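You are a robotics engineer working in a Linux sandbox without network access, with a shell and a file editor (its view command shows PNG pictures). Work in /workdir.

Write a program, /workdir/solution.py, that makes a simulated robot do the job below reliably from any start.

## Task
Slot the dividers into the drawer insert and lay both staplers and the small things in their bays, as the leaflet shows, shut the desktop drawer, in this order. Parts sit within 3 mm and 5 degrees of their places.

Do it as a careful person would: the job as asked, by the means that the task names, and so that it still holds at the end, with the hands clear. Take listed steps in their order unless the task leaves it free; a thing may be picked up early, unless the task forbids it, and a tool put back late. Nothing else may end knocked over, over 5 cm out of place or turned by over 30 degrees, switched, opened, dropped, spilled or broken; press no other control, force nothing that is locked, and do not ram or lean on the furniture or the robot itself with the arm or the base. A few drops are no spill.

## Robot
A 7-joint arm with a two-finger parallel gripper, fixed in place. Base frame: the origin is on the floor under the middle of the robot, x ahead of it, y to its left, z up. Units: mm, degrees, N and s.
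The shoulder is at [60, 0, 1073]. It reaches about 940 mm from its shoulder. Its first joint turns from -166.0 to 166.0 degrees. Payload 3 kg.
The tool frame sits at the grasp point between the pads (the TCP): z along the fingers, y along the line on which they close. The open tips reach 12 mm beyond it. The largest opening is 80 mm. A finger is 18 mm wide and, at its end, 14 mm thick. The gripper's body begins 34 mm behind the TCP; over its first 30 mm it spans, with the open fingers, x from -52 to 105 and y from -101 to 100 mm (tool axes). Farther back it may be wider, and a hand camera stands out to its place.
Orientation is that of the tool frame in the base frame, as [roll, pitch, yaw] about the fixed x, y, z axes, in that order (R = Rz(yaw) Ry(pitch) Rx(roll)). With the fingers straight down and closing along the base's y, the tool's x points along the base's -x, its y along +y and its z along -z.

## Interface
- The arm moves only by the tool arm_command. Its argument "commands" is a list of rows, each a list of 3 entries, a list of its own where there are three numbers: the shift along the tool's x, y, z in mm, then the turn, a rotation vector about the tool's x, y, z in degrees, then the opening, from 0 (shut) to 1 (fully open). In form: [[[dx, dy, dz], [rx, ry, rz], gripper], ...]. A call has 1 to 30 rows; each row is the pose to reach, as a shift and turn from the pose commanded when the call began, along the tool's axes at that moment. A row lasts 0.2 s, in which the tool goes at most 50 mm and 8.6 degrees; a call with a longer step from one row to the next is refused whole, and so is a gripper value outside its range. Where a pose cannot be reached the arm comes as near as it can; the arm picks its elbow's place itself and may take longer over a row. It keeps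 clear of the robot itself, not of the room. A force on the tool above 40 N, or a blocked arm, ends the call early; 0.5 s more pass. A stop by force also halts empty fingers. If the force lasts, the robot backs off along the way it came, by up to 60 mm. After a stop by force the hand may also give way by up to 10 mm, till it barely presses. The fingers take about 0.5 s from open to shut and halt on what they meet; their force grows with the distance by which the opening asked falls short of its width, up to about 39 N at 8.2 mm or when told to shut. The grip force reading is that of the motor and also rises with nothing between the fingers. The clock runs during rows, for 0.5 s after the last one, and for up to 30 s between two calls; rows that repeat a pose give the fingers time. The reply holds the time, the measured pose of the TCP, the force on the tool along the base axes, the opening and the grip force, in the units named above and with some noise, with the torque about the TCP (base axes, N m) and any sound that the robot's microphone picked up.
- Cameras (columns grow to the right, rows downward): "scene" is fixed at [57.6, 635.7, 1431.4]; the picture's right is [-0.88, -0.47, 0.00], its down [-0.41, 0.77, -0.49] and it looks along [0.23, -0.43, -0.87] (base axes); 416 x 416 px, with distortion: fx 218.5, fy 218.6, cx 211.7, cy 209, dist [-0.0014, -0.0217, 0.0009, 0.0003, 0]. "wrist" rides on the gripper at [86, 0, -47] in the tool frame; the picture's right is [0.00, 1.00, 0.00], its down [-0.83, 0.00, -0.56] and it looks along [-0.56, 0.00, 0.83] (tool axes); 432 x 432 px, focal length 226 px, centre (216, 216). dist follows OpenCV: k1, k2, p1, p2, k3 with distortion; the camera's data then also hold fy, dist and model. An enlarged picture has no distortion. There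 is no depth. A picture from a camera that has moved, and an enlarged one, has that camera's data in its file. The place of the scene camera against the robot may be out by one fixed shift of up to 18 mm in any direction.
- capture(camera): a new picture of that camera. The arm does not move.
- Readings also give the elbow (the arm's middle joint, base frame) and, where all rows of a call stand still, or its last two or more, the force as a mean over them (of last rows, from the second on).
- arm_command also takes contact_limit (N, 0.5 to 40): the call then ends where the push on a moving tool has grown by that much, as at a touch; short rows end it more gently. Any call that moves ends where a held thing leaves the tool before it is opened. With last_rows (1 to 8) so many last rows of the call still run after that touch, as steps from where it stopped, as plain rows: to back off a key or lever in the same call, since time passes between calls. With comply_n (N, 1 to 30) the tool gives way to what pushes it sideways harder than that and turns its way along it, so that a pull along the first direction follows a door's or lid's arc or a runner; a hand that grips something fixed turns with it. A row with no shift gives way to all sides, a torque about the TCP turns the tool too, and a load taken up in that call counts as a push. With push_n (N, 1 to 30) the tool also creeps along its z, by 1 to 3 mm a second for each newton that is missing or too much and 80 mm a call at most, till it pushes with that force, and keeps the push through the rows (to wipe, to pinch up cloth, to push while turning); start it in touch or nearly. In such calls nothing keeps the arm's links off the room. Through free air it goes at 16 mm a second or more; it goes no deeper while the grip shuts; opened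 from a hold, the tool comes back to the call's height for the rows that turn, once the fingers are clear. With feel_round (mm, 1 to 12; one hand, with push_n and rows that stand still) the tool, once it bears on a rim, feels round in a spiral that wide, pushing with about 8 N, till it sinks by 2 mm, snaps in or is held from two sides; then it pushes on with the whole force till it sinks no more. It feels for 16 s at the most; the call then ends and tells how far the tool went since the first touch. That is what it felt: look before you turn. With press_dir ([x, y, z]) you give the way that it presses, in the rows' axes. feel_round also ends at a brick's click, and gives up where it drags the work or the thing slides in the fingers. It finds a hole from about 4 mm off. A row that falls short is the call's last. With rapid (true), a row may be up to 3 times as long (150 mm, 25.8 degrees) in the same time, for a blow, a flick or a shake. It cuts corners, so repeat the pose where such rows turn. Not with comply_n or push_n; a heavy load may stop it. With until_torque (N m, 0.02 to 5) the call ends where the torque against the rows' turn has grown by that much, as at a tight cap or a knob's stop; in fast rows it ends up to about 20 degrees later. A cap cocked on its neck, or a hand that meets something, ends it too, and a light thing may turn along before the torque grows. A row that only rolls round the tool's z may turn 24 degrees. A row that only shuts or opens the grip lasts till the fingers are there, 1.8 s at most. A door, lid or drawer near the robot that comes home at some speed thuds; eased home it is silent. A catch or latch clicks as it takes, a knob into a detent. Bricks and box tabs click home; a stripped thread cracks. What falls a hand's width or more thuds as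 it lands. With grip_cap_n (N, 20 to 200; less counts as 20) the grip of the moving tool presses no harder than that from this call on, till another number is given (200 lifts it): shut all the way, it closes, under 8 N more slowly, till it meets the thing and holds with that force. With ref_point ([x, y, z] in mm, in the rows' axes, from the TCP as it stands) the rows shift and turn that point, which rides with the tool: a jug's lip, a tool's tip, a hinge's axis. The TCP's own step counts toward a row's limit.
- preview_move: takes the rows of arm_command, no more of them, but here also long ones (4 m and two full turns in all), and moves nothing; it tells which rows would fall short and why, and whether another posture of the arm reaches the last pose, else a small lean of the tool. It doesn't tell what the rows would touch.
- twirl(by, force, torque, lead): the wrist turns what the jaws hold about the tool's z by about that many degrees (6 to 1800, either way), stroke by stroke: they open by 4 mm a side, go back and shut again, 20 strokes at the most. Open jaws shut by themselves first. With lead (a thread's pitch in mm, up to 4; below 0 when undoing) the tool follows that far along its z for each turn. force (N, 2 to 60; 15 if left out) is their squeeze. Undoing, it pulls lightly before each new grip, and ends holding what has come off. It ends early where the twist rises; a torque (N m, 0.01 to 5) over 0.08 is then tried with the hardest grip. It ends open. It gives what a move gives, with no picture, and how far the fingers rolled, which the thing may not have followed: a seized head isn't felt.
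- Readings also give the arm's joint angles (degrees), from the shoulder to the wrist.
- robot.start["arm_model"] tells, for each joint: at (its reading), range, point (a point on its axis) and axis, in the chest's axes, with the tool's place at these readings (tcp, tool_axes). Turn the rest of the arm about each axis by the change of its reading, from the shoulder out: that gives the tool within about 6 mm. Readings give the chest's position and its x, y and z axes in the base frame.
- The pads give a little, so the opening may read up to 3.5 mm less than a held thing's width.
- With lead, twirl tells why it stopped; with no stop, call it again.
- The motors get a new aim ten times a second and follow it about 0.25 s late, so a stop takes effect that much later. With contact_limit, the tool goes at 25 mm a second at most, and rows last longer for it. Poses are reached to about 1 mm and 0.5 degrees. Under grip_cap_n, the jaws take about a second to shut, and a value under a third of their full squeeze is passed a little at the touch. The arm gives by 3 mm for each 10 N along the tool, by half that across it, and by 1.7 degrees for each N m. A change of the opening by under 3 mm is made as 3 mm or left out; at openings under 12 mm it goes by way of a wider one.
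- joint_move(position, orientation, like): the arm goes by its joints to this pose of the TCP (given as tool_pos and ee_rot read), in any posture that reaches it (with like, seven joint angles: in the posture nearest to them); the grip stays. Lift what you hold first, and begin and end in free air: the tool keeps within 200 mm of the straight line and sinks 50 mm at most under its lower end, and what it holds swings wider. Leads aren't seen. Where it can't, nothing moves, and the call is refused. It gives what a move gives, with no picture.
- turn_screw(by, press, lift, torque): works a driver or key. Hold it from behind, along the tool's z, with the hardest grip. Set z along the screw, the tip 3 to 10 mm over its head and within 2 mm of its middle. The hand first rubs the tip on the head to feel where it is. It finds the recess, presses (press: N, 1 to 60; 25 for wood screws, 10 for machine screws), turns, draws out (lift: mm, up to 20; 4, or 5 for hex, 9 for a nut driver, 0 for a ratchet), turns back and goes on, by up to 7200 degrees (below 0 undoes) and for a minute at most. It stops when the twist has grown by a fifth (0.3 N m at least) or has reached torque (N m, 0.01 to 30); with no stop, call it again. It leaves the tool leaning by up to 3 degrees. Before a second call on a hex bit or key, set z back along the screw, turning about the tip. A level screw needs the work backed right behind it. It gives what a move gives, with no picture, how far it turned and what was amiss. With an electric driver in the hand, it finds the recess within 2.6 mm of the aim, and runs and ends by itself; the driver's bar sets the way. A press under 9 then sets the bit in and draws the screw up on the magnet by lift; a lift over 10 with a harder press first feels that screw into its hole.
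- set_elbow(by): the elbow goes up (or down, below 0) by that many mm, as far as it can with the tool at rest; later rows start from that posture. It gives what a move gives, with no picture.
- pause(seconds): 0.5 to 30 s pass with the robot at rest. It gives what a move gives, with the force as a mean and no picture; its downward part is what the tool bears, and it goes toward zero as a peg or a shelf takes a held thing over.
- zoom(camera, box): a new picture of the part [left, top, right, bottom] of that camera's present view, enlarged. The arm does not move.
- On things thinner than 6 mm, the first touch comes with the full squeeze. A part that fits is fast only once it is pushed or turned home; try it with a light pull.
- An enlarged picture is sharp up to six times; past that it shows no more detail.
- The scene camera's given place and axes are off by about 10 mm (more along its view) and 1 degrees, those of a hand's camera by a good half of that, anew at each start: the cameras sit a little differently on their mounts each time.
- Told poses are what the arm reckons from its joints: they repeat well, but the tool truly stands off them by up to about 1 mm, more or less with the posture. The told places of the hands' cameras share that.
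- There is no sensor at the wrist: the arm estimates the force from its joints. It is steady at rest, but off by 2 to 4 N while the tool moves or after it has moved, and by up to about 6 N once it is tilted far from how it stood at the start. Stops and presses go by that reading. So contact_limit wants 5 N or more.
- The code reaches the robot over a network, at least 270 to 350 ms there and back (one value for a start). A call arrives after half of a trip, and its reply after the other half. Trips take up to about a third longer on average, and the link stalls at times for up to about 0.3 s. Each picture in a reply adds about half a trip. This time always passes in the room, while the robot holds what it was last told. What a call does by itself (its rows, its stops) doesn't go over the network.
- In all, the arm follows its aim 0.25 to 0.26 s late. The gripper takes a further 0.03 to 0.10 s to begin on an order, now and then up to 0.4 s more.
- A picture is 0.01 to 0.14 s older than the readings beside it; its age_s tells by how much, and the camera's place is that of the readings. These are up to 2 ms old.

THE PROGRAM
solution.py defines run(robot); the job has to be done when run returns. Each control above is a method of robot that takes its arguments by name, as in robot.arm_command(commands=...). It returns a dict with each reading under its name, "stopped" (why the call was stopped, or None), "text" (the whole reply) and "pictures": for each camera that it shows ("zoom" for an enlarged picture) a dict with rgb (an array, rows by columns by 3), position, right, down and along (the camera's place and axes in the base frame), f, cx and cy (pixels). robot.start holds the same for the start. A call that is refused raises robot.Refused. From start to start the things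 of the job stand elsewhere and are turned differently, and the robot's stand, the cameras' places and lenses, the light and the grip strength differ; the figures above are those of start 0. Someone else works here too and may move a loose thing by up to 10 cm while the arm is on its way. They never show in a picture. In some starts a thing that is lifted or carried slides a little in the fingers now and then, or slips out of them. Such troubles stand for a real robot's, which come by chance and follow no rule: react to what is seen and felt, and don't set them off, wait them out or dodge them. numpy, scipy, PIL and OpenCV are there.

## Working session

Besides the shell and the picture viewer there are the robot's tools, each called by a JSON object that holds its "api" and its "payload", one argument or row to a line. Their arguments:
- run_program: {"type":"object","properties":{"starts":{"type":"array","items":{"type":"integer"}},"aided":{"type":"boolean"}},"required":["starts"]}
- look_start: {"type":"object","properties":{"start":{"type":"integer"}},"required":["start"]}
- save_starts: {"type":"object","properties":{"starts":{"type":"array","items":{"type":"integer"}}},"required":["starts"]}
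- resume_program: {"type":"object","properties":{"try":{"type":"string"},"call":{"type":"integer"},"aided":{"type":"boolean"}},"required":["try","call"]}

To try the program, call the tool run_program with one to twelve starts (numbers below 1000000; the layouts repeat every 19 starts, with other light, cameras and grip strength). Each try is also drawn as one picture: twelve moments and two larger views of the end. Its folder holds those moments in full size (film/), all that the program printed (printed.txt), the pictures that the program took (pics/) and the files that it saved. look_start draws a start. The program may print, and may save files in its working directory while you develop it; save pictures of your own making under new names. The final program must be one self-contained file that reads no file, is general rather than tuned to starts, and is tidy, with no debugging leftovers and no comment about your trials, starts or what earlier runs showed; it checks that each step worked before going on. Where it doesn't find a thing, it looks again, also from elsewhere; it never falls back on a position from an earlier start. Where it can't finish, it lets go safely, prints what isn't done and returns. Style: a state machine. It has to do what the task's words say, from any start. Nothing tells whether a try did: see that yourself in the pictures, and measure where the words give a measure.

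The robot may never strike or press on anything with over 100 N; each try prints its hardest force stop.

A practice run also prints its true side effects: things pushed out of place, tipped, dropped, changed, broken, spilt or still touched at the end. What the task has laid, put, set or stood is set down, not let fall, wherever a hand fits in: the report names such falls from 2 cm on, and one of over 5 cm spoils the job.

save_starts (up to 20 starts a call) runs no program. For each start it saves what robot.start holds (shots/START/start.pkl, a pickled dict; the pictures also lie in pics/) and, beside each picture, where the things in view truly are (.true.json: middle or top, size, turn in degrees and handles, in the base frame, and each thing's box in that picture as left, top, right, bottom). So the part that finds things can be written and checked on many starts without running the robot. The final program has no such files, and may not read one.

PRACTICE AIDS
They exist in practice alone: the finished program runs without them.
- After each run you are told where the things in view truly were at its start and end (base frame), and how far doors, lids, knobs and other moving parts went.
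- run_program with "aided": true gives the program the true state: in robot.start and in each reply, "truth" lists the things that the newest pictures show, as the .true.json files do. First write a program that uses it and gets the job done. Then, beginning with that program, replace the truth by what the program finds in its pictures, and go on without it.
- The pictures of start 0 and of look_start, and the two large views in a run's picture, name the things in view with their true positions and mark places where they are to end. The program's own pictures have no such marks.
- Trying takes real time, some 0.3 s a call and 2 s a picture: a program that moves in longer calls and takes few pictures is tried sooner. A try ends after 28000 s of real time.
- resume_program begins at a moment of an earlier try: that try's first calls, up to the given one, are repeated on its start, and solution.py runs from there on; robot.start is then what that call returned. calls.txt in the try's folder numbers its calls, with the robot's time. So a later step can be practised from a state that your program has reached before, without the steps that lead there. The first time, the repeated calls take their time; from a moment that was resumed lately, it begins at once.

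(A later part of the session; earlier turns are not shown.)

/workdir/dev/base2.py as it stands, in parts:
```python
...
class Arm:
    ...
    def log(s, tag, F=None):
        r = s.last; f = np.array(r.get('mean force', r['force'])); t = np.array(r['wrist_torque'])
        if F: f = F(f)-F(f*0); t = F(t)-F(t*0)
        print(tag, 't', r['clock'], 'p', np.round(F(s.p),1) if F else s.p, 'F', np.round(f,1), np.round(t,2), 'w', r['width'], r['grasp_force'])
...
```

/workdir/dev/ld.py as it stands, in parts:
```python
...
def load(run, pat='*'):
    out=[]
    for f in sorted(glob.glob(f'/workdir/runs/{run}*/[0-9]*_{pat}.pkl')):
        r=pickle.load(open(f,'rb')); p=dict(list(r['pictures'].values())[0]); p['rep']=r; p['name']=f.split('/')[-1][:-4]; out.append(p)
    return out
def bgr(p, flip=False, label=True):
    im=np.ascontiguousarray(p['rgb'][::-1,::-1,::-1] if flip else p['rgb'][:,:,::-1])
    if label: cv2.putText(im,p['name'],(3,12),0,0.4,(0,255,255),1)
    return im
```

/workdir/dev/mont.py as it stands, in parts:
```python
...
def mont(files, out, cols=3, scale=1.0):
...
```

```bash
cd /workdir; cat > dev/slips.py <<'EOF'
import sys,glob,re,numpy as np
for f in sorted(glob.glob(f'/workdir/runs/{sys.argv[1]}*/log.txt')):
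    print('==',f.split('/')[-2]); H={}
    for l in open(f):
        m=re.match(r'\s+HAND (\w+) (.*) \[(.*)\] (\S+) (\S+) (\S+)',l)
        if m: H.setdefault(m[2],[]).append((m[1],np.array(m[3].split(),float),m[4],float(m[5]),m[6]))
        if l.startswith('MOVED'): print(re.sub(r"\{'name.*?'centre':|'size.*?\], ",'',l)[:100].strip())
        if ('>>' in l and 'changed by as much' not in l) or l.startswith('OFF'): print(l.strip()[:90],'| after',prev[:45].strip())
        elif 'HAND' in l or 'TRUE' in l: prev=l
    for k,v in H.items():
        if max(np.linalg.norm(x[1]-v[0][1]) for x in v)>2.2 or v[0][3]<1: print('  ',k,' | '.join(f'{x[0]} {np.round(x[1]).astype(int)} t{x[2]} w{x[3]}' for x in v[:4]))
EOF
python3 dev/slips.py 011
```

```text
== 011_start0
>> heard: thud | after HAND grip short divider [-0.9 -0.7 20.3] 0
>> stopped in row 5: the held thing left the tool; the commanded pose is now the measured  | after HAND grip short divider [-0.9 -0.7 20.3] 0
>> heard: thud | after TRUE desktop drawer [  0.  139.9 777. ] 45
   short divider grip [-1 -1 20] t0 w3.5 | lift [ -2  23 140] t56 w0.0 | over [387 -34 142] t56 w0.0 | hover [386 -32  80] t56 w0.0
   blue stapler grip [ 0  0 11] t0 w33.2 | lift [ 0  0 11] t0 w33.2 | over [ 2  0 11] t0 w33.2 | hover [ 2 -1 10] t0 w33.2
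== 011_start14
OFF [1.60940875 1.48603226 2.301618  ] | after HAND over plain divider [-20.5   0.   23.4
OFF [-1.34033872 -1.26371521 -1.698382  ] | after HAND hover plain divider [-18.8   0.4  24.
OFF [ 0.3535284   1.93015191 -0.8       ] | after HAND hover plain divider [-18.8   0.4  24.
OFF [-1.87376208  1.12899353  0.8       ] | after TRUE drawer insert [  0.   -0.8 776. ] 0.0
OFF [ 0.52623792 -0.77100647 -3.6       ] | after HAND grip plain divider2 [-17.9  -0.1  10.
OFF [ 1.22623792 -0.57100647  3.        ] | after HAND grip plain divider2 [-17.9  -0.1  10.
>> stopped in row 7: the force on the tool passed its limit at 50 N (the readings are from | after TRUE drawer insert [  0.7  -0.1 776. ] 1.0
OFF [ 2.62623792  3.82899353 -1.        ] | after HAND grip notched divider [-17.2   3.1  34
OFF [ 1.92623792 -2.97100647 -4.5       ] | after HAND grip notched divider [-17.2   3.1  34
>> heard: thud | after HAND lift green staple remover [1.2 0.1 7.
>> stopped in row 9: the held thing left the tool; the commanded pose is now the measured  | after HAND lift green staple remover [1.2 0.1 7.
>> heard: thud | after TRUE desktop drawer [  1.4 140.6 777. ] 45
OFF [-0.25786438  0.24213562 -4.4       ] | after TRUE desktop drawer [  1.4 147.7 777. ] 45
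   plain divider grip [-18   0  10] t1 w3.6 | lift [-20   0  24] t0 w2.6 | over [-20   0  23] t3 w2.6 | hover [-19   0  25] t3 w2.9
   notched divider grip [-17   3  35] t0 w0.0 | lift [-48   3 121] t0 w0.0 | over [ 44 295 172] t0 w0.0 | hover [ 58 296 106] t0 w0.0
   red stapler grip [ 1  0 11] t0 w33.1 | lift [ 1  0 11] t0 w33.1 | over [ 1  0 15] t3 w33.1 | hover [ 2  0 15] t3 w33.1
   green staple remover grip [1 0 6] t0 w27.4 | lift [1 0 7] t0 w27.4 | over [  63 -157  140] t90 w0.0 | hover [  69 -284   57] t90 w0.0
== 011_start15
OFF [0.7 1.9 0.5] | after TRUE drawer insert [  0.    0.6 776. ] 0.0
>> stopped in row 4: the held thing left the tool; the commanded pose is now the measured  | after HAND lift short divider [ 0.9 -0.6 20.6] 1
>> stopped in row 3: the held thing left the tool; the commanded pose is now the measured  | after HAND grip blue stapler [ 2.1 -2.7 24.5] 13
>> heard: thud | after TRUE desktop drawer [  0. 142. 777.] 45.0
>> stopped in row 5: the force on the tool passed its limit at 41 N (the readings are from | after TRUE desktop drawer [  0. 142. 777.] 45.0
OFF [ 0.14213562  0.04213562 -2.8       ] | after TRUE desktop drawer [ -0.7 148.4 777. ] 45
   notched divider grip [-18   0  11] t0 w3.2 | lift [-17   0  11] t0 w3.2 | over [-18   0  14] t0 w3.2 | hover [-18   0  14] t1 w3.2
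   short divider grip [ 2  0 21] t1 w3.5 | lift [ 1 -1 21] t1 w3.5 | over [ 20  52 139] t90 w0.0 | hover [343  23  67] t90 w0.0
   blue stapler grip [ 2 -3 24] t13 w30.8 | lift [ 7 -4 69] t0 w0.0 | over [-145 -295  146] t0 w0.0 | hover [-145 -295   77] t0 w0.0
== 011_start16
OFF [1.54667011 2.04161947 2.53766839] | after HAND over notched divider [-20.6   0.8  25
OFF [-1.40307736 -2.308128   -2.06233161] | after HAND hover notched divider [-18.3   0.3  2
OFF [ 1.27108941  1.76603878 -0.7       ] | after HAND hover notched divider [-18.3   0.3  2
OFF [1.4792101  0.30716806 8.4       ] | after HAND over orange tape roll [-3.1  0.3 10.6
>> heard: thud | after TRUE desktop drawer [ -0.  138.5 777. ] 45
   notched divider grip [-17   1  11] t1 w3.5 | lift [-19   1  26] t0 w2.7 | over [-21   1  26] t3 w2.7 | hover [-18   0  27] t4 w2.7
== 011_start18
>> heard: thud | after TRUE desktop drawer [ -0.  139.9 777. ] 45
OFF [ 0.84213562 -0.35786438 -2.9       ] | after TRUE desktop drawer [ -0.  148.4 777. ] 45
   short divider grip [ 0  0 20] t1 w3.5 | lift [ 0  0 20] t0 w3.5 | over [ 1  0 24] t1 w3.2 | hover [ 0  0 25] t1 w3.2
   blue stapler grip [ 0  0 12] t0 w33.3 | lift [ 0  0 11] t0 w33.3 | over [ 0  0 16] t1 w33.0 | hover [ 1  0 16] t1 w33.0
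== 011_start2
>> heard: thud | after HAND grip notched divider [-17.3   0.4  10
>> stopped in row 5: the held thing left the tool; the commanded pose is now the measured  | after HAND grip notched divider [-17.3   0.4  10
>> stopped in row 1: the held thing left the tool; the commanded pose is now the measured  | after HAND over yellow staple refill [-35.    0.
>> heard: thud | after TRUE desktop drawer [  0.  140.7 777. ] 90
   notched divider grip [-17   0  10] t0 w4.0 | lift [-47 -44 147] t99 w0.0 | over [  4 251 158] t99 w0.0 | hover [ 18 250  93] t99 w0.0
   short divider grip [ 1  0 20] t1 w3.6 | lift [ 1  0 21] t0 w3.4 | over [ 0  0 24] t1 w3.4 | hover [ 1  0 23] t1 w3.4
   orange tape roll grip [-59  54  17] t0 w0.0 | lift [-46  54 166] t0 w0.0 | over [-180 -359  162] t0 w0.0 | hover [-180 -359   77] t0 w0.0
   yellow staple refill grip [-3  0 13] t0 w34.4 | lift [-4 -1 13] t0 w34.4 | over [-35   0 132] t0 w34.6 | hover [-34   1 129] t0 w0.0
== 011_start4
>> stopped in row 6: the held thing left the tool; the commanded pose is now the measured  | after HAND grip green staple remover [-2.  0.  6
>> stopped in row 5: the held thing left the tool; the commanded pose is now the measured  | after HAND over yellow staple refill [-2.7 -0.3
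>> heard: thud | after TRUE desktop drawer [  0.  138.5 777. ] 45
   plain divider grip [-15   0  13] t0 w3.5 | lift [-16   0  14] t0 w3.5 | over [-15   1  16] t0 w3.5 | hover [-15   0  16] t0 w3.5
   orange tape roll grip [-3  1 12] t10 w45.1 | lift [-4  1 11] t10 w45.1 | over [-5  1 18] t6 w43.5 | hover [-5  1 18] t6 w43.5
   green staple remover grip [-2  0  6] t0 w27.4 | lift [-47 -11 100] t0 w0.0 | over [-68 341 131] t0 w0.0 | hover [-40 341  56] t0 w0.0
   yellow staple refill grip [-2  0 13] t0 w35.1 | lift [-2 -1 14] t0 w35.1 | over [-3  0 13] t8 w35.1 | hover [-15   1  60] t0 w0.0
== 011_start6
>> heard: thud | after TRUE desktop drawer [ -0.  139.2 777. ] 45
   red stapler grip [ 0  0 11] t0 w33.4 | lift [ 0  0 11] t0 w33.4 | over [ 1  0 16] t2 w33.2 | hover [ 1  0 15] t2 w33.2
== 011_start7
>> out of reach, approached as far as the arm can: row 7 (row 7: the arm would meet the ro | after TRUE drawer insert [ -0.4   0.2 776. ] 0.0
OFF [9.42697321 9.92697321 1.6       ] | after TRUE drawer insert [ -0.4   0.2 776. ] 0.0
>> out of reach, approached as far as the arm can: row 1 (row 1: the arm would meet the ro | after TRUE drawer insert [ -0.4   0.2 776. ] 0.0
OFF [10.02697321  9.82697321 95.3       ] | after TRUE drawer insert [ -0.4   0.2 776. ] 0.0
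OFF [1.25983826 0.67060885 5.06781476] | after TRUE desktop drawer [ -0.4  -6.9 777. ] 45
== 011_start8
>> heard: thud | after TRUE desktop drawer [ -0.  141.3 777. ] 45
>> stopped in row 6: the force on the tool passed its limit at 40 N (the readings are from | after TRUE desktop drawer [ -0.  141.3 777. ] 45
OFF [-0.05786438 -0.05786438 -2.6       ] | after TRUE desktop drawer [ -0.  148.4 777. ] 45
```

```bash
cd /workdir; ls; ls dev runs; cat dev/base2.py; cat dev/exp_full.py
```

```text
dev
pics
runs
shots
solution.py
start0
tmp
dev:
ba.py
base.py
base2.py
exp_full.py
exp_head.py
ld.py
mont.py
sift_ba.py
slips.py
xsec.py

runs:
002_start1
003_start3
004_start1
005_start13
006_start1
007_start1
008_start1
009_start1
010_start20
011_start0
011_start14
011_start15
011_start16
011_start18
011_start2
011_start4
011_start6
011_start7
011_start8
import numpy as np, cv2, pickle, math
np.set_printoptions(suppress=True, linewidth=200)
from scipy.spatial.transform import Rotation as Rot
Z = np.array([0,0,1.])
def rot(ax, a): return Rot.from_euler(ax, a, degrees=True).as_matrix()
def down(h, pitch=0., roll=0.): return rot('z',h) @ rot('x', roll) @ rot('y',-pitch) @ np.diag([-1.,1.,-1.])
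def hd(a): return np.array([math.cos(math.radians(a)), math.sin(math.radians(a)), 0])
def wrap(a): return (a+180)%360-180
CAM_T = np.array([86.2,0,-46.5]); CAM_R = np.array([[0,1,0],[-0.826,0,-0.5636],[-0.5636,0,0.826]]).T
def truth(rep):
    t = rep['truth']; t = t if isinstance(t, list) else t['things']
    T = {}
    for x in t:
        n = x['name']
        T[n+'2' if n in T else n] = x
    return T
def heading(p, R):
    az = math.degrees(math.atan2(p[1], p[0]-60)); h = math.degrees(math.atan2(R[1,1], R[0,1]))-90
    return az+45+wrap(h-az-45)
class Arm:
    def __init__(s, robot):
        s.r = robot; s.take(robot.start); s.g = 80. if s.w>79 else (0. if robot.start['grasp_force']>3 else s.w); s.n = 0
        s.ap, s.aR = s.p.copy(), s.R.copy(); s.kp = s.kr = 1
    def take(s, r):
        s.last = r; s.p = np.array(r['tool_pos'], float); s.R = rot('xyz', r['ee_rot']); s.w = r['width']
        for l in r['text'].split('\n'):
            if l.split(':')[0] not in ('clock','tool_pos','ee_rot','force','mean force','wrist_torque','width','grasp_force','joint angles','elbow','chest position','chest axes','stops so far',"joints allow a turn about the tool's z of"): print('  >>', l[:110])
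    def log(s, tag, F=None):
        r = s.last; f = np.array(r.get('mean force', r['force'])); t = np.array(r['wrist_torque'])
        if F: f = F(f)-F(f*0); t = F(t)-F(t*0)
        print(tag, 't', r['clock'], 'p', np.round(F(s.p),1) if F else s.p, 'F', np.round(f,1), np.round(t,2), 'w', r['width'], r['grasp_force'])
    def move(s, p=None, R=None, g=None, step=40., turn=7.5, hold=0, free=True, **kw):
        p = s.ap if p is None else np.array(p, float); R = s.aR if R is None else R; s.g = s.g if g is None else g
        turning = Rot.from_matrix(s.aR.T@R).magnitude() > math.radians(0.2)
        if not turning: R = s.aR
        h0, h1 = heading(s.ap, s.aR), heading(p, R)
        T0, T1 = rot('z',-h0)@s.aR, rot('z',-h1)@R
        rv = Rot.from_matrix(T0.T@T1).as_rotvec(degrees=True)
        n = max(1, math.ceil(max(np.linalg.norm(p-s.ap)/step, math.hypot(h1-h0, np.linalg.norm(rv))/turn)))
        w = np.ones(n) if n < 2 or step < 6 else np.r_[0.4, np.ones(n-1), 0.45, 0.15]
        ts = np.cumsum(w)/w.sum()
        poses = [(s.ap+(p-s.ap)*t, rot('z',h0+(h1-h0)*t)@T0@Rot.from_rotvec(rv*t, degrees=True).as_matrix()) for t in ts]
        poses += [poses[-1]]*hold
        while poses:
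            m = 20 if len(poses) > 22 else 22
            rows = [[(s.aR.T@(q-s.ap)).tolist(), np.round(Rot.from_matrix(s.aR.T@Q).as_rotvec(degrees=True),4).tolist(), s.g/80] for q,Q in poses[:m]]
            p0 = s.ap
            s.ap, s.aR = poses[:m][-1]
            poses = poses[m:]
            s.take(s.r.arm_command(commands=rows, **kw))
            if s.last['stopped']:
                d = (s.ap-p0)/np.linalg.norm(s.ap-p0); s.ap = p0+d*(d@(s.p-p0)); s.kp = 1
                if turning: s.aR = s.R; s.kr = 1
                return s.last
        if free and not kw:
            if np.linalg.norm(s.p-s.ap) > 2: print('OFF', s.p-s.ap); s.kp = s.kr = 0; turning = True
            s.kp = min(s.kp+1, 8); s.ap = s.ap+(s.p-s.ap)/s.kp
            if turning:
                s.kr = min(s.kr+1, 8); s.aR = s.aR@Rot.from_rotvec(Rot.from_matrix(s.aR.T@s.R).as_rotvec()/s.kr).as_matrix()
        return s.last
    def grip(s, g, **kw):
        s.g = g
        s.take(s.r.arm_command(commands=[[[0,0,0],[0,0,0],g/80]]*2, **kw))
    def save(s, rep, name):
        rep = dict(rep); rep['last'] = {k:v for k,v in s.last.items() if k!='pictures'}
        pickle.dump(rep, open(f'{s.n:03d}_{name}.pkl', 'wb')); s.n += 1
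        return rep
    def cap(s, name): return s.save(s.r.capture(camera='wrist'), name)
    def zoom(a, target, radius, name):
        pc = (a.R@CAM_R).T @ (np.array(target) - a.p - a.R@CAM_T)
        c = 216 + 225.9*pc[:2]/pc[2]; h = min(216,max(36, 225.9*radius/pc[2]))
        c = np.clip(c, h, 432-h)
        return a.save(a.r.zoom(camera='wrist', box=[int(c[0]-h), int(c[1]-h), int(c[0]-h)+int(2*h), int(c[1]-h)+int(2*h)]), name)

SH = np.array([60,0,1073.])
def stretch(p, R):
    d = p - 207*R[:,2] - SH; ax = d@R[:,2]
    return math.hypot(ax, math.sqrt(d@d-ax*ax)-88)
def azim(p): return math.degrees(math.atan2(p[1], p[0]-60))
def lean(p, R):
    ax = hd(azim(p)-90)
    for l in range(0,40,2):
        Q = Rot.from_rotvec(ax*l, degrees=True).as_matrix()@R
        if stretch(p,Q) < 708: return Q, l
    return Q, l

def run(robot):
    import sys; sys.stdout = open('log.txt','w',buffering=1)
    a = Arm(robot)
    T = truth(robot.start)
    dr = T['desktop drawer']
    u = -np.array(dr['axis']); u /= np.linalg.norm(u); yaw = math.degrees(math.atan2(u[1], u[0]))
    c = (np.array(dr['centre']) + 51.3*u + np.array(dr['handles'][0]) + 141.3*u)/2; c[2] = 0; D = rot('z', yaw-90)
    W = lambda x,y,z: c + D@np.array([x,y,z]); F = lambda p: D.T@(p-c)
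    def show(r, *names):
        for k,v in truth(r).items():
            if k in names: print('   TRUE', k, np.round(F(np.array(v['centre'])),1), wrap(v.get('yaw',0)-yaw+90), v.get('tilt'), v.get('foot_top_z'), v.get('now',''))
    def inhand(tag, name):
        v = truth(a.cap(tag+'_'+name.replace(' ','-'))).get(name)
        if v: print('   HAND', tag, name, np.round(a.R.T@(np.array(v['centre'])-a.p),1), v['tilt'], a.w, a.last['clock'])
    def cam_at(pos, h, pitch):
        R = down(h, pitch); p = pos - R@CAM_T
        while stretch(p, R) > 705: p = p - 10*hd(azim(p))
        a.move(p, R, g=80, hold=2)
    def look(t, h, pitch, dist):
        R = down(h, pitch); cam_at(t - rot('z',h)@rot('y',-(pitch+30))@np.array([0,0,-dist]), h, pitch)
    def insert_views(tag):
        cam_at(W(0,-45,1000), yaw, -15); a.cap(tag)
        for x in (-75,75):
            for y in (-50,50): a.zoom(W(x,y,780), 90, tag+'z')
    def fresh(name, p0):
        for i in range(3):
            t = truth(a.cap('pre_'+name.replace(' ','-'))).get(name)
            return t is None or np.linalg.norm(np.array(t['centre'])-p0) < 2.5, t
    az = azim(c)+np.random.default_rng(int(a.p[0]*10)).uniform(-12,12)
    a.move(SH+hd(az)*450+Z*130, down(az,-8), hold=2); a.cap('survey')
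    cam_at(W(0,110,1130), yaw, 18); a.cap('leaf'); a.zoom(W(150,440,830), 130, 'leafz')
    cam_at(W(0,0,1000), yaw, 0)
    for box in ([55,275,145,365],[287,275,377,365]): a.save(robot.zoom(camera='wrist', box=box), 'fingz')
    for dh, x, y in ((-90,-110,0),(90,110,0),(170,0,70)):
        cam_at(W(x,y,1000), yaw+dh, -8); a.cap('cal')
        for x in (-75,75): a.zoom(W(x,0,780), 120, 'calz')
    insert_views('ins')
    for name, x in (('plain divider',-72),('plain divider2',-2),('notched divider',70),('short divider',71.5)):
        if x == -72:
            for dh in (0,-50,50):
                look(W(-280,-55,770), yaw+10+dh, -5, 270); a.cap('rack'); a.zoom(W(-280,-55,770), 150, 'rackz')
        t = T[name]; short = name.startswith('short')
        pitch = 0 if short else -15; dz = 2 if short else -4; off = 0 if short else 14
        for k in range(3):
            p = np.array(t['centre']); p0 = p.copy(); h = t['yaw']+90
            p[2] = 784+dz; p -= off*hd(h)
            while stretch(p, down(h,pitch)) > 708: pitch += 2
            R = down(h, pitch)
            a.move([*p[:2], 900], R, g=20)
            a.move(p+Z*40, R, hold=1)
            ok, t = fresh(name, p0)
            if ok: break
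            print('MOVED', name, t)
        a.move(p, R, step=10); e = (a.p-p)@hd(h); ez = a.p[2]-p[2]
        a.grip(0); inhand('grip', name); print('pitch', pitch)
        a.move(p+Z*25, R, step=8)
        a.move([*p[:2], 900], R); inhand('lift', name)
        H = yaw-90 if short else yaw; uu = hd(H); tilt = 1 if short else 3
        R = down(H, pitch+tilt)
        def P(s, z, tl): return W(x,0,z) + uu*s + rot('z',H)@rot('y',-tl)@np.array([e-off,0,36+dz+ez])
        z1 = 796.5 if short else 791.5
        s0 = 2.5 if short else -4.5; a.move(P(s0,868,tilt), R); inhand('over', name)
        a.move(P(s0,z1+10,tilt), R, step=25); inhand('hover', name); a.move(P(2.5,z1+10,tilt), R, step=25)
        a.move(P(2.5,z1,tilt), R, step=4, free=False)
        a.move(P(-1.2,z1,tilt), R, step=2, free=False)
        a.move(P(-1.2,z1-7,tilt), R, step=2, hold=2, free=False); a.log('down', F)
        R = down(H, pitch)
        a.move(P(0,z1-10,0), R, step=2, turn=1.5, free=False)
        a.move(P(0,775.5 if short else 762,0), R, step=3, hold=2, contact_limit=8); a.log('seat', F)
        a.grip(12)
        a.move([*a.ap[:2],900], R, step=25)
        show(a.cap('done'), name, 'drawer insert')
    insert_views('div')
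    for name, x, y, tz in (('red stapler',-108.5,0,37),('blue stapler',-37,0,37),('orange tape roll',107.5,-47.5,21),('green staple remover',34,47.5,25),('yellow staple refill',34,-47.5,24)):
        key = name.split()[0]
        look(W(340,-10,760), yaw-15, -8, 380); t = truth(a.cap('board')).get(name, T[name])
        for k in range(3):
            p = np.array(t['centre']); p0 = p.copy()
            for dh in (-50,50):
                look(p, azim(p)+dh, 0, 230); a.zoom(p, 105 if 'stapler' in name else 60, 'th_'+key)
            pitch = {'green':10,'yellow':-15,'orange':-15}.get(key, 0)
            h = azim(p) if key == 'orange' else t['yaw']+90+(180 if 'stapler' in name else 0); H = yaw
            if key == 'yellow' and abs(wrap(h-azim(p))) > 90: h += 180
            if abs(wrap(h-azim(p)-45)) > 150: h += 180; H += 180; pitch = -20 if key == 'green' else pitch
            p[2] += tz - t['size'][2]/2
            R, l = lean(p, down(h, pitch)); print(name, 'lean', l, 'h', wrap(h-azim(p)))
            if key == 'orange': pitch = min(pitch+l, 0)
            a.move([*p[:2], 900], R, g=t['size'][0]+16)
            a.move(p+Z*55, R, hold=1)
            ok, t2 = fresh(name, p0)
            if ok: break
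            t = t2; print('MOVED', name, t)
        a.move(p, R, step=5, contact_limit=8)
        a.grip(0); inhand('grip', name)
        a.move([*p[:2], 910], R, step=25); inhand('lift', name)
        R = down(H, pitch)
        a.move(W(x,y,910), R); inhand('over', name)
        a.move(W(x,y,805+tz), R, step=25); inhand('hover', name)
        a.move(W(x,y,{'orange':812,'yellow':794}.get(key,763+tz)), R, step=4, contact_limit=7); a.log('set', F); inhand('set', name)
        a.grip({'yellow':37.3,'green':31,'orange':51}.get(key,35.3)); a.log('open', F)
        if a.last['grasp_force'] > 3: a.grip(a.w+3); a.log('open', F)
        a.move(a.ap+Z*25, R, step=6, free=False)
        a.move([*a.ap[:2],900], R, step=25)
        show(a.cap('done'), name, 'drawer insert')
    insert_views('full')
    R = down(yaw, 15)
    a.move(W(0,-200,900), R, g=0); a.cap('handle')
    a.move(W(0,-200,803), R, step=25)
    a.move(W(0,-150,803), R, step=4, contact_limit=5); a.log('touch', F); show(a.cap('push'), 'desktop drawer')
    for y in (-80,0,40,56):
        a.move(W(0,y,803), R, step=4, contact_limit=25, hold=2); a.log('push', F); show(a.cap('push'), 'desktop drawer')
        if a.last['stopped']: break
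    a.move(a.ap-u*20, R); a.move(a.ap+Z*100, R)
    cam_at(W(0,0,1050), yaw, -10); show(a.cap('shut'), 'desktop drawer')
```

```bash
cd /workdir; cat dev/ld.py dev/ba.py dev/sift_ba.py dev/slips.py dev/mont.py; ls runs/011_start0; cat shots/0/pics/*.true.json | head -120
```

```text
import pickle, glob, numpy as np, cv2, sys
sys.path.insert(0,'/workdir/dev')
from mont import mont
def load(run, pat='*'):
    out=[]
    for f in sorted(glob.glob(f'/workdir/runs/{run}*/[0-9]*_{pat}.pkl')):
        r=pickle.load(open(f,'rb')); p=dict(list(r['pictures'].values())[0]); p['rep']=r; p['name']=f.split('/')[-1][:-4]; out.append(p)
    return out
def bgr(p, flip=False, label=True):
    im=np.ascontiguousarray(p['rgb'][::-1,::-1,::-1] if flip else p['rgb'][:,:,::-1])
    if label: cv2.putText(im,p['name'],(3,12),0,0.4,(0,255,255),1)
    return im
from ld import *
from scipy.optimize import least_squares
from scipy.spatial.transform import Rotation as Rot
def camRT(p, d=np.zeros(7)):
    R=np.array([p['right'],p['down'],p['along']]).T
    U,_,Vt=np.linalg.svd(R); R=U@Vt
    return R@Rot.from_rotvec(d[3:6],degrees=True).as_matrix(), np.array(p['position'])+R@d[:3]
def rays(p,uv,d=np.zeros(7)):
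    R,t=camRT(p,d); f=p['f']*(1+d[6]/100)
    r=np.c_[(uv[:,0]+0.5-p['cx'])/f,(uv[:,1]+0.5-p['cy'])/f,np.ones(len(uv))]@R.T
    return t,r/np.linalg.norm(r,axis=1)[:,None]
def proj(p,X,d=np.zeros(7)):
    R,t=camRT(p,d); f=p['f']*(1+d[6]/100); c=(X-t)@R
    return np.c_[c[:,0]/c[:,2]*f+p['cx']-0.5,c[:,1]/c[:,2]*f+p['cy']-0.5]
def gap(p,q,a,b,d):
    t1,r1=rays(p,a,d); t2,r2=rays(q,b,d)
    n=np.cross(r1,r2); nn=np.linalg.norm(n,axis=1)
    s=(np.cross(t2-t1,r2)*n).sum(1)/nn**2
    return n@(t2-t1)/nn, t1+r1*s[:,None], nn
def ortho(p,d,o,ex,ey,w,h,s):
    g=np.stack(np.meshgrid(np.arange(w),np.arange(h)),-1).reshape(-1,2)
    X=o+np.outer(g[:,0]*s,ex)+np.outer(g[:,1]*s,ey)
    uv=proj(p,X,d).astype(np.float32).reshape(h,w,2)
    return cv2.remap(p['rgb'],uv[...,0],uv[...,1],cv2.INTER_CUBIC)
from ba import *
import sys
def calib(P, verbose=True):
    sift=cv2.SIFT_create(1500,contrastThreshold=0.008)
    F=[]
    for p in P:
        g=cv2.cvtColor(p['rgb'],cv2.COLOR_RGB2GRAY)
        k,de=sift.detectAndCompute(g,None)
        uv=np.array([x.pt for x in k]).reshape(-1,2)
        ok=(uv[:,1]-p['cy'])/p['f']<0.3
        F.append((uv[ok]-0.25,de[ok] if de is not None else None))
    M=[]; bf=cv2.BFMatcher()
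    for i in range(len(P)):
        for j in range(i):
            if np.linalg.norm(P[i]['position']-P[j]['position'])<30 or len(F[i][0])<5 or len(F[j][0])<5: continue
            m=[a for a,b in bf.knnMatch(F[i][1],F[j][1],k=2) if a.distance<0.75*b.distance]
            if len(m)<3: continue
            a=F[i][0][[x.queryIdx for x in m]]; b=F[j][0][[x.trainIdx for x in m]]
            e,X,nn=gap(P[i],P[j],a,b,np.zeros(7))
            ok=(abs(e)<15)&(X[:,2]>720)&(X[:,2]<860)&(nn>0.1)
            if ok.sum()>=4: M.append((i,j,a[ok],b[ok]))
    f=lambda d: np.concatenate([gap(P[i],P[j],a,b,d)[0] for i,j,a,b in M])
    d=np.zeros(7)
    for s in (2,0.7,0.3): d=least_squares(f,d,loss='cauchy',f_scale=s).x
    e=f(d); print(len(M),len(e),np.round(d,3),np.percentile(abs(e),[25,50,75]))
    return d
if __name__=='__main__':
    P=[p for p in load(sys.argv[1]) if 'scene' not in p['name']]
    np.save(f'/workdir/tmp/d{sys.argv[1]}.npy',calib(P))
import sys,glob,re,numpy as np
for f in sorted(glob.glob(f'/workdir/runs/{sys.argv[1]}*/log.txt')):
    print('==',f.split('/')[-2]); H={}
    for l in open(f):
        m=re.match(r'\s+HAND (\w+) (.*) \[(.*)\] (\S+) (\S+) (\S+)',l)
        if m: H.setdefault(m[2],[]).append((m[1],np.array(m[3].split(),float),m[4],float(m[5]),m[6]))
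        if l.startswith('MOVED'): print(re.sub(r"\{'name.*?'centre':|'size.*?\], ",'',l)[:100].strip())
        if ('>>' in l and 'changed by as much' not in l) or l.startswith('OFF'): print(l.strip()[:90],'| after',prev[:45].strip())
        elif 'HAND' in l or 'TRUE' in l: prev=l
    for k,v in H.items():
        if max(np.linalg.norm(x[1]-v[0][1]) for x in v)>2.2 or v[0][3]<1: print('  ',k,' | '.join(f'{x[0]} {np.round(x[1]).astype(int)} t{x[2]} w{x[3]}' for x in v[:4]))
import sys, cv2, numpy as np, glob
def mont(files, out, cols=3, scale=1.0):
    ims=[cv2.imread(f) if isinstance(f,str) else f for f in files]
    h=max(i.shape[0] for i in ims); w=max(i.shape[1] for i in ims)
    o=[]
    for f,i in zip(files,ims):
        c=np.zeros((h,w,3),np.uint8); c[:i.shape[0],:i.shape[1]]=i
        c=cv2.resize(c,None,fx=scale,fy=scale,interpolation=cv2.INTER_CUBIC if scale>1 else cv2.INTER_AREA)
        if isinstance(f,str): cv2.putText(c,f.split('/')[-1][:-4],(3,12),0,0.4,(0,255,255),1)
        o.append(c)
    while len(o)%cols: o.append(o[0]*0)
    cv2.imwrite(out,np.vstack([np.hstack(o[i:i+cols]) for i in range(0,len(o),cols)]))
if __name__=='__main__':
    mont(sys.argv[4:],sys.argv[1],int(sys.argv[2]),float(sys.argv[3]))
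000_survey.pkl
001_leaf.pkl
002_leafz.pkl
003_fingz.pkl
004_fingz.pkl
005_cal.pkl
006_calz.pkl
007_calz.pkl
008_cal.pkl
009_calz.pkl
010_calz.pkl
011_cal.pkl
012_calz.pkl
013_calz.pkl
014_ins.pkl
015_insz.pkl
016_insz.pkl
017_insz.pkl
018_insz.pkl
019_rack.pkl
020_rackz.pkl
021_rack.pkl
022_rackz.pkl
023_rack.pkl
024_rackz.pkl
025_pre_plain-divider.pkl
026_grip_plain-divider.pkl
027_lift_plain-divider.pkl
028_over_plain-divider.pkl
029_hover_plain-divider.pkl
030_done.pkl
031_pre_plain-divider2.pkl
032_grip_plain-divider2.pkl
033_lift_plain-divider2.pkl
034_over_plain-divider2.pkl
035_hover_plain-divider2.pkl
036_done.pkl
037_pre_notched-divider.pkl
038_grip_notched-divider.pkl
039_lift_notched-divider.pkl
040_over_notched-divider.pkl
041_hover_notched-divider.pkl
042_done.pkl
043_pre_short-divider.pkl
044_grip_short-divider.pkl
045_lift_short-divider.pkl
046_over_short-divider.pkl
047_hover_short-divider.pkl
048_done.pkl
049_div.pkl
050_divz.pkl
051_divz.pkl
052_divz.pkl
053_divz.pkl
054_board.pkl
055_th_red.pkl
056_th_red.pkl
057_pre_red-stapler.pkl
058_grip_red-stapler.pkl
059_lift_red-stapler.pkl
060_over_red-stapler.pkl
061_hover_red-stapler.pkl
062_set_red-stapler.pkl
063_done.pkl
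064_board.pkl
065_th_blue.pkl
066_th_blue.pkl
067_pre_blue-stapler.pkl
068_grip_blue-stapler.pkl
069_lift_blue-stapler.pkl
070_over_blue-stapler.pkl
071_hover_blue-stapler.pkl
072_set_blue-stapler.pkl
073_done.pkl
074_board.pkl
075_th_orange.pkl
076_th_orange.pkl
077_pre_orange-tape-roll.pkl
078_grip_orange-tape-roll.pkl
079_lift_orange-tape-roll.pkl
080_over_orange-tape-roll.pkl
081_hover_orange-tape-roll.pkl
082_set_orange-tape-roll.pkl
083_done.pkl
084_board.pkl
085_th_green.pkl
086_th_green.pkl
087_pre_green-staple-remover.pkl
088_grip_green-staple-remover.pkl
089_lift_green-staple-remover.pkl
090_over_green-staple-remover.pkl
091_hover_green-staple-remover.pkl
092_set_green-staple-remover.pkl
093_done.pkl
094_board.pkl
095_th_yellow.pkl
096_th_yellow.pkl
097_pre_yellow-staple-refill.pkl
098_grip_yellow-staple-refill.pkl
099_lift_yellow-staple-refill.pkl
100_over_yellow-staple-refill.pkl
101_hover_yellow-staple-refill.pkl
102_set_yellow-staple-refill.pkl
103_done.pkl
104_full.pkl
105_fullz.pkl
106_fullz.pkl
107_fullz.pkl
108_fullz.pkl
109_handle.pkl
110_push.pkl
111_push.pkl
112_push.pkl
113_push.pkl
114_push.pkl
115_shut.pkl
calls.txt
film
film.png
log.txt
pics
printed.txt
solution.py
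{"time_s": 0.0, "things": [{"name": "plain divider", "centre": [140.0, 727.0, 766.0], "size": [4.0, 185.0, 36.0], "yaw": -59.0, "tilt": 0, "foot_top_z": [748.0, 784.0], "box": [122, 350, 199, 357]}, {"name": "plain divider", "centre": [177.0, 666.0, 766.0], "size": [4.0, 185.0, 36.0], "yaw": -59.0, "tilt": 0, "foot_top_z": [748.0, 784.0], "box": [126, 319, 199, 323]}, {"name": "notched divider", "centre": [196.0, 635.0, 766.0], "size": [4.0, 185.0, 36.0], "yaw": -59.0, "tilt": 0, "foot_top_z": [748.0, 784.0], "box": [128, 303, 199, 308]}, {"name": "short divider", "centre": [160.0, 697.0, 766.0], "size": [4.0, 142.0, 36.0], "yaw": -59.0, "tilt": 0, "foot_top_z": [748.0, 784.0], "box": [132, 335, 190, 338]}, {"name": "red stapler", "centre": [559.0, 354.0, 773.0], "size": [36.0, 152.0, 51.0], "yaw": 135.0, "tilt": 0, "foot_top_z": [748.0, 799.0], "box": [104, 169, 149, 192]}, {"name": "blue stapler", "centre": [573.0, 269.0, 773.0], "size": [36.0, 152.0, 51.0], "yaw": -48.0, "tilt": 0, "foot_top_z": [748.0, 799.0], "box": [117, 155, 160, 173]}, {"name": "yellow staple refill", "centre": [642.0, 149.0, 758.0], "size": [36.0, 62.0, 22.0], "yaw": 61.0, "tilt": 11, "foot_top_z": [740.0, 775.0], "box": [137, 134, 151, 148]}, {"name": "green staple remover", "centre": [729.0, 222.0, 762.0], "size": [28.0, 54.0, 35.0], "yaw": 41.0, "tilt": 11, "foot_top_z": [740.0, 785.0], "box": [112, 139, 121, 151]}, {"name": "orange tape roll", "centre": [730.0, 310.0, 757.0], "size": [48.0, 48.0, 19.0], "yaw": -45.0, "tilt": 0, "foot_top_z": [748.0, 767.0], "box": [94, 151, 109, 164]}, {"name": "desktop drawer", "centre": [358.0, 485.0, 777.0], "handles": [[294.0, 421.0, 802.0]], "moves": "slides", "axis": [-0.71, -0.71, 0.0], "now": 200.0, "shut_open": [0.0, 200.0], "box": [91, 177, 181, 299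]}, {"name": "stationery board", "centre": [615.0, 297.0, 744.0], "size": [230.0, 245.0, 8.0], "yaw": -45.0, "tilt": 0, "foot_top_z": [740.0, 748.0], "box": [94, 142, 163, 199]}]}{"time_s": 0.0, "things": [{"name": "plain divider", "centre": [140.0, 727.0, 766.0], "size": [4.0, 185.0, 36.0], "yaw": -59.0, "tilt": 0, "foot_top_z": [748.0, 784.0]}, {"name": "plain divider", "centre": [177.0, 666.0, 766.0], "size": [4.0, 185.0, 36.0], "yaw": -59.0, "tilt": 0, "foot_top_z": [748.0, 784.0]}, {"name": "notched divider", "centre": [196.0, 635.0, 766.0], "size": [4.0, 185.0, 36.0], "yaw": -59.0, "tilt": 0, "foot_top_z": [748.0, 784.0]}, {"name": "short divider", "centre": [160.0, 697.0, 766.0], "size": [4.0, 142.0, 36.0], "yaw": -59.0, "tilt": 0, "foot_top_z": [748.0, 784.0]}, {"name": "red stapler", "centre": [559.0, 354.0, 773.0], "size": [36.0, 152.0, 51.0], "yaw": 135.0, "tilt": 0, "foot_top_z": [748.0, 799.0], "box": [329, 152, 398, 230]}, {"name": "blue stapler", "centre": [573.0, 269.0, 773.0], "size": [36.0, 152.0, 51.0], "yaw": -48.0, "tilt": 0, "foot_top_z": [748.0, 799.0], "box": [274, 158, 344, 240]}, {"name": "yellow staple refill", "centre": [642.0, 149.0, 758.0], "size": [36.0, 62.0, 22.0], "yaw": 61.0, "tilt": 11, "foot_top_z": [740.0, 775.0], "box": [217, 212, 252, 247]}, {"name": "green staple remover", "centre": [729.0, 222.0, 762.0], "size": [28.0, 54.0, 35.0], "yaw": 41.0, "tilt": 11, "foot_top_z": [740.0, 785.0], "box": [253, 251, 283, 273]}, {"name": "orange tape roll", "centre": [730.0, 310.0, 757.0], "size": [48.0, 48.0, 19.0], "yaw": -45.0, "tilt": 0, "foot_top_z": [748.0, 767.0], "box": [297, 252, 324, 275]}, {"name": "desktop drawer", "centre": [358.0, 485.0, 777.0], "handles": [[294.0, 421.0, 802.0]], "moves": "slides", "axis": [-0.71, -0.71, 0.0], "now":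 200.0, "shut_open": [0.0, 200.0], "box": [372, 52, 432, 188]}, {"name": "stationery board", "centre": [615.0, 297.0, 744.0], "size": [230.0, 245.0, 8.0], "yaw": -45.0, "tilt": 0, "foot_top_z": [740.0, 748.0], "box": [224, 115, 407, 277]}]}
```

```bash
cd /workdir; cat > /tmp/a.py <<'E'
import sys; sys.path.insert(0,'/workdir/dev')
from ld import *
runs=['010_start20']+[f'011_start{n}' for n in (0,2,4,6,7,8,14,15,16,18)]
ims=[bgr(load(r,'leafz')[0],True) for r in runs]
print(ims[0].shape)
mont(ims,'tmp/m.png',4,1.0)
ims=[bgr(load(r,'survey')[0],True) for r in runs]
mont(ims,'tmp/m2.png',4,1.0)
E
python3 /tmp/a.py
```

```text
(432, 432, 3)
```

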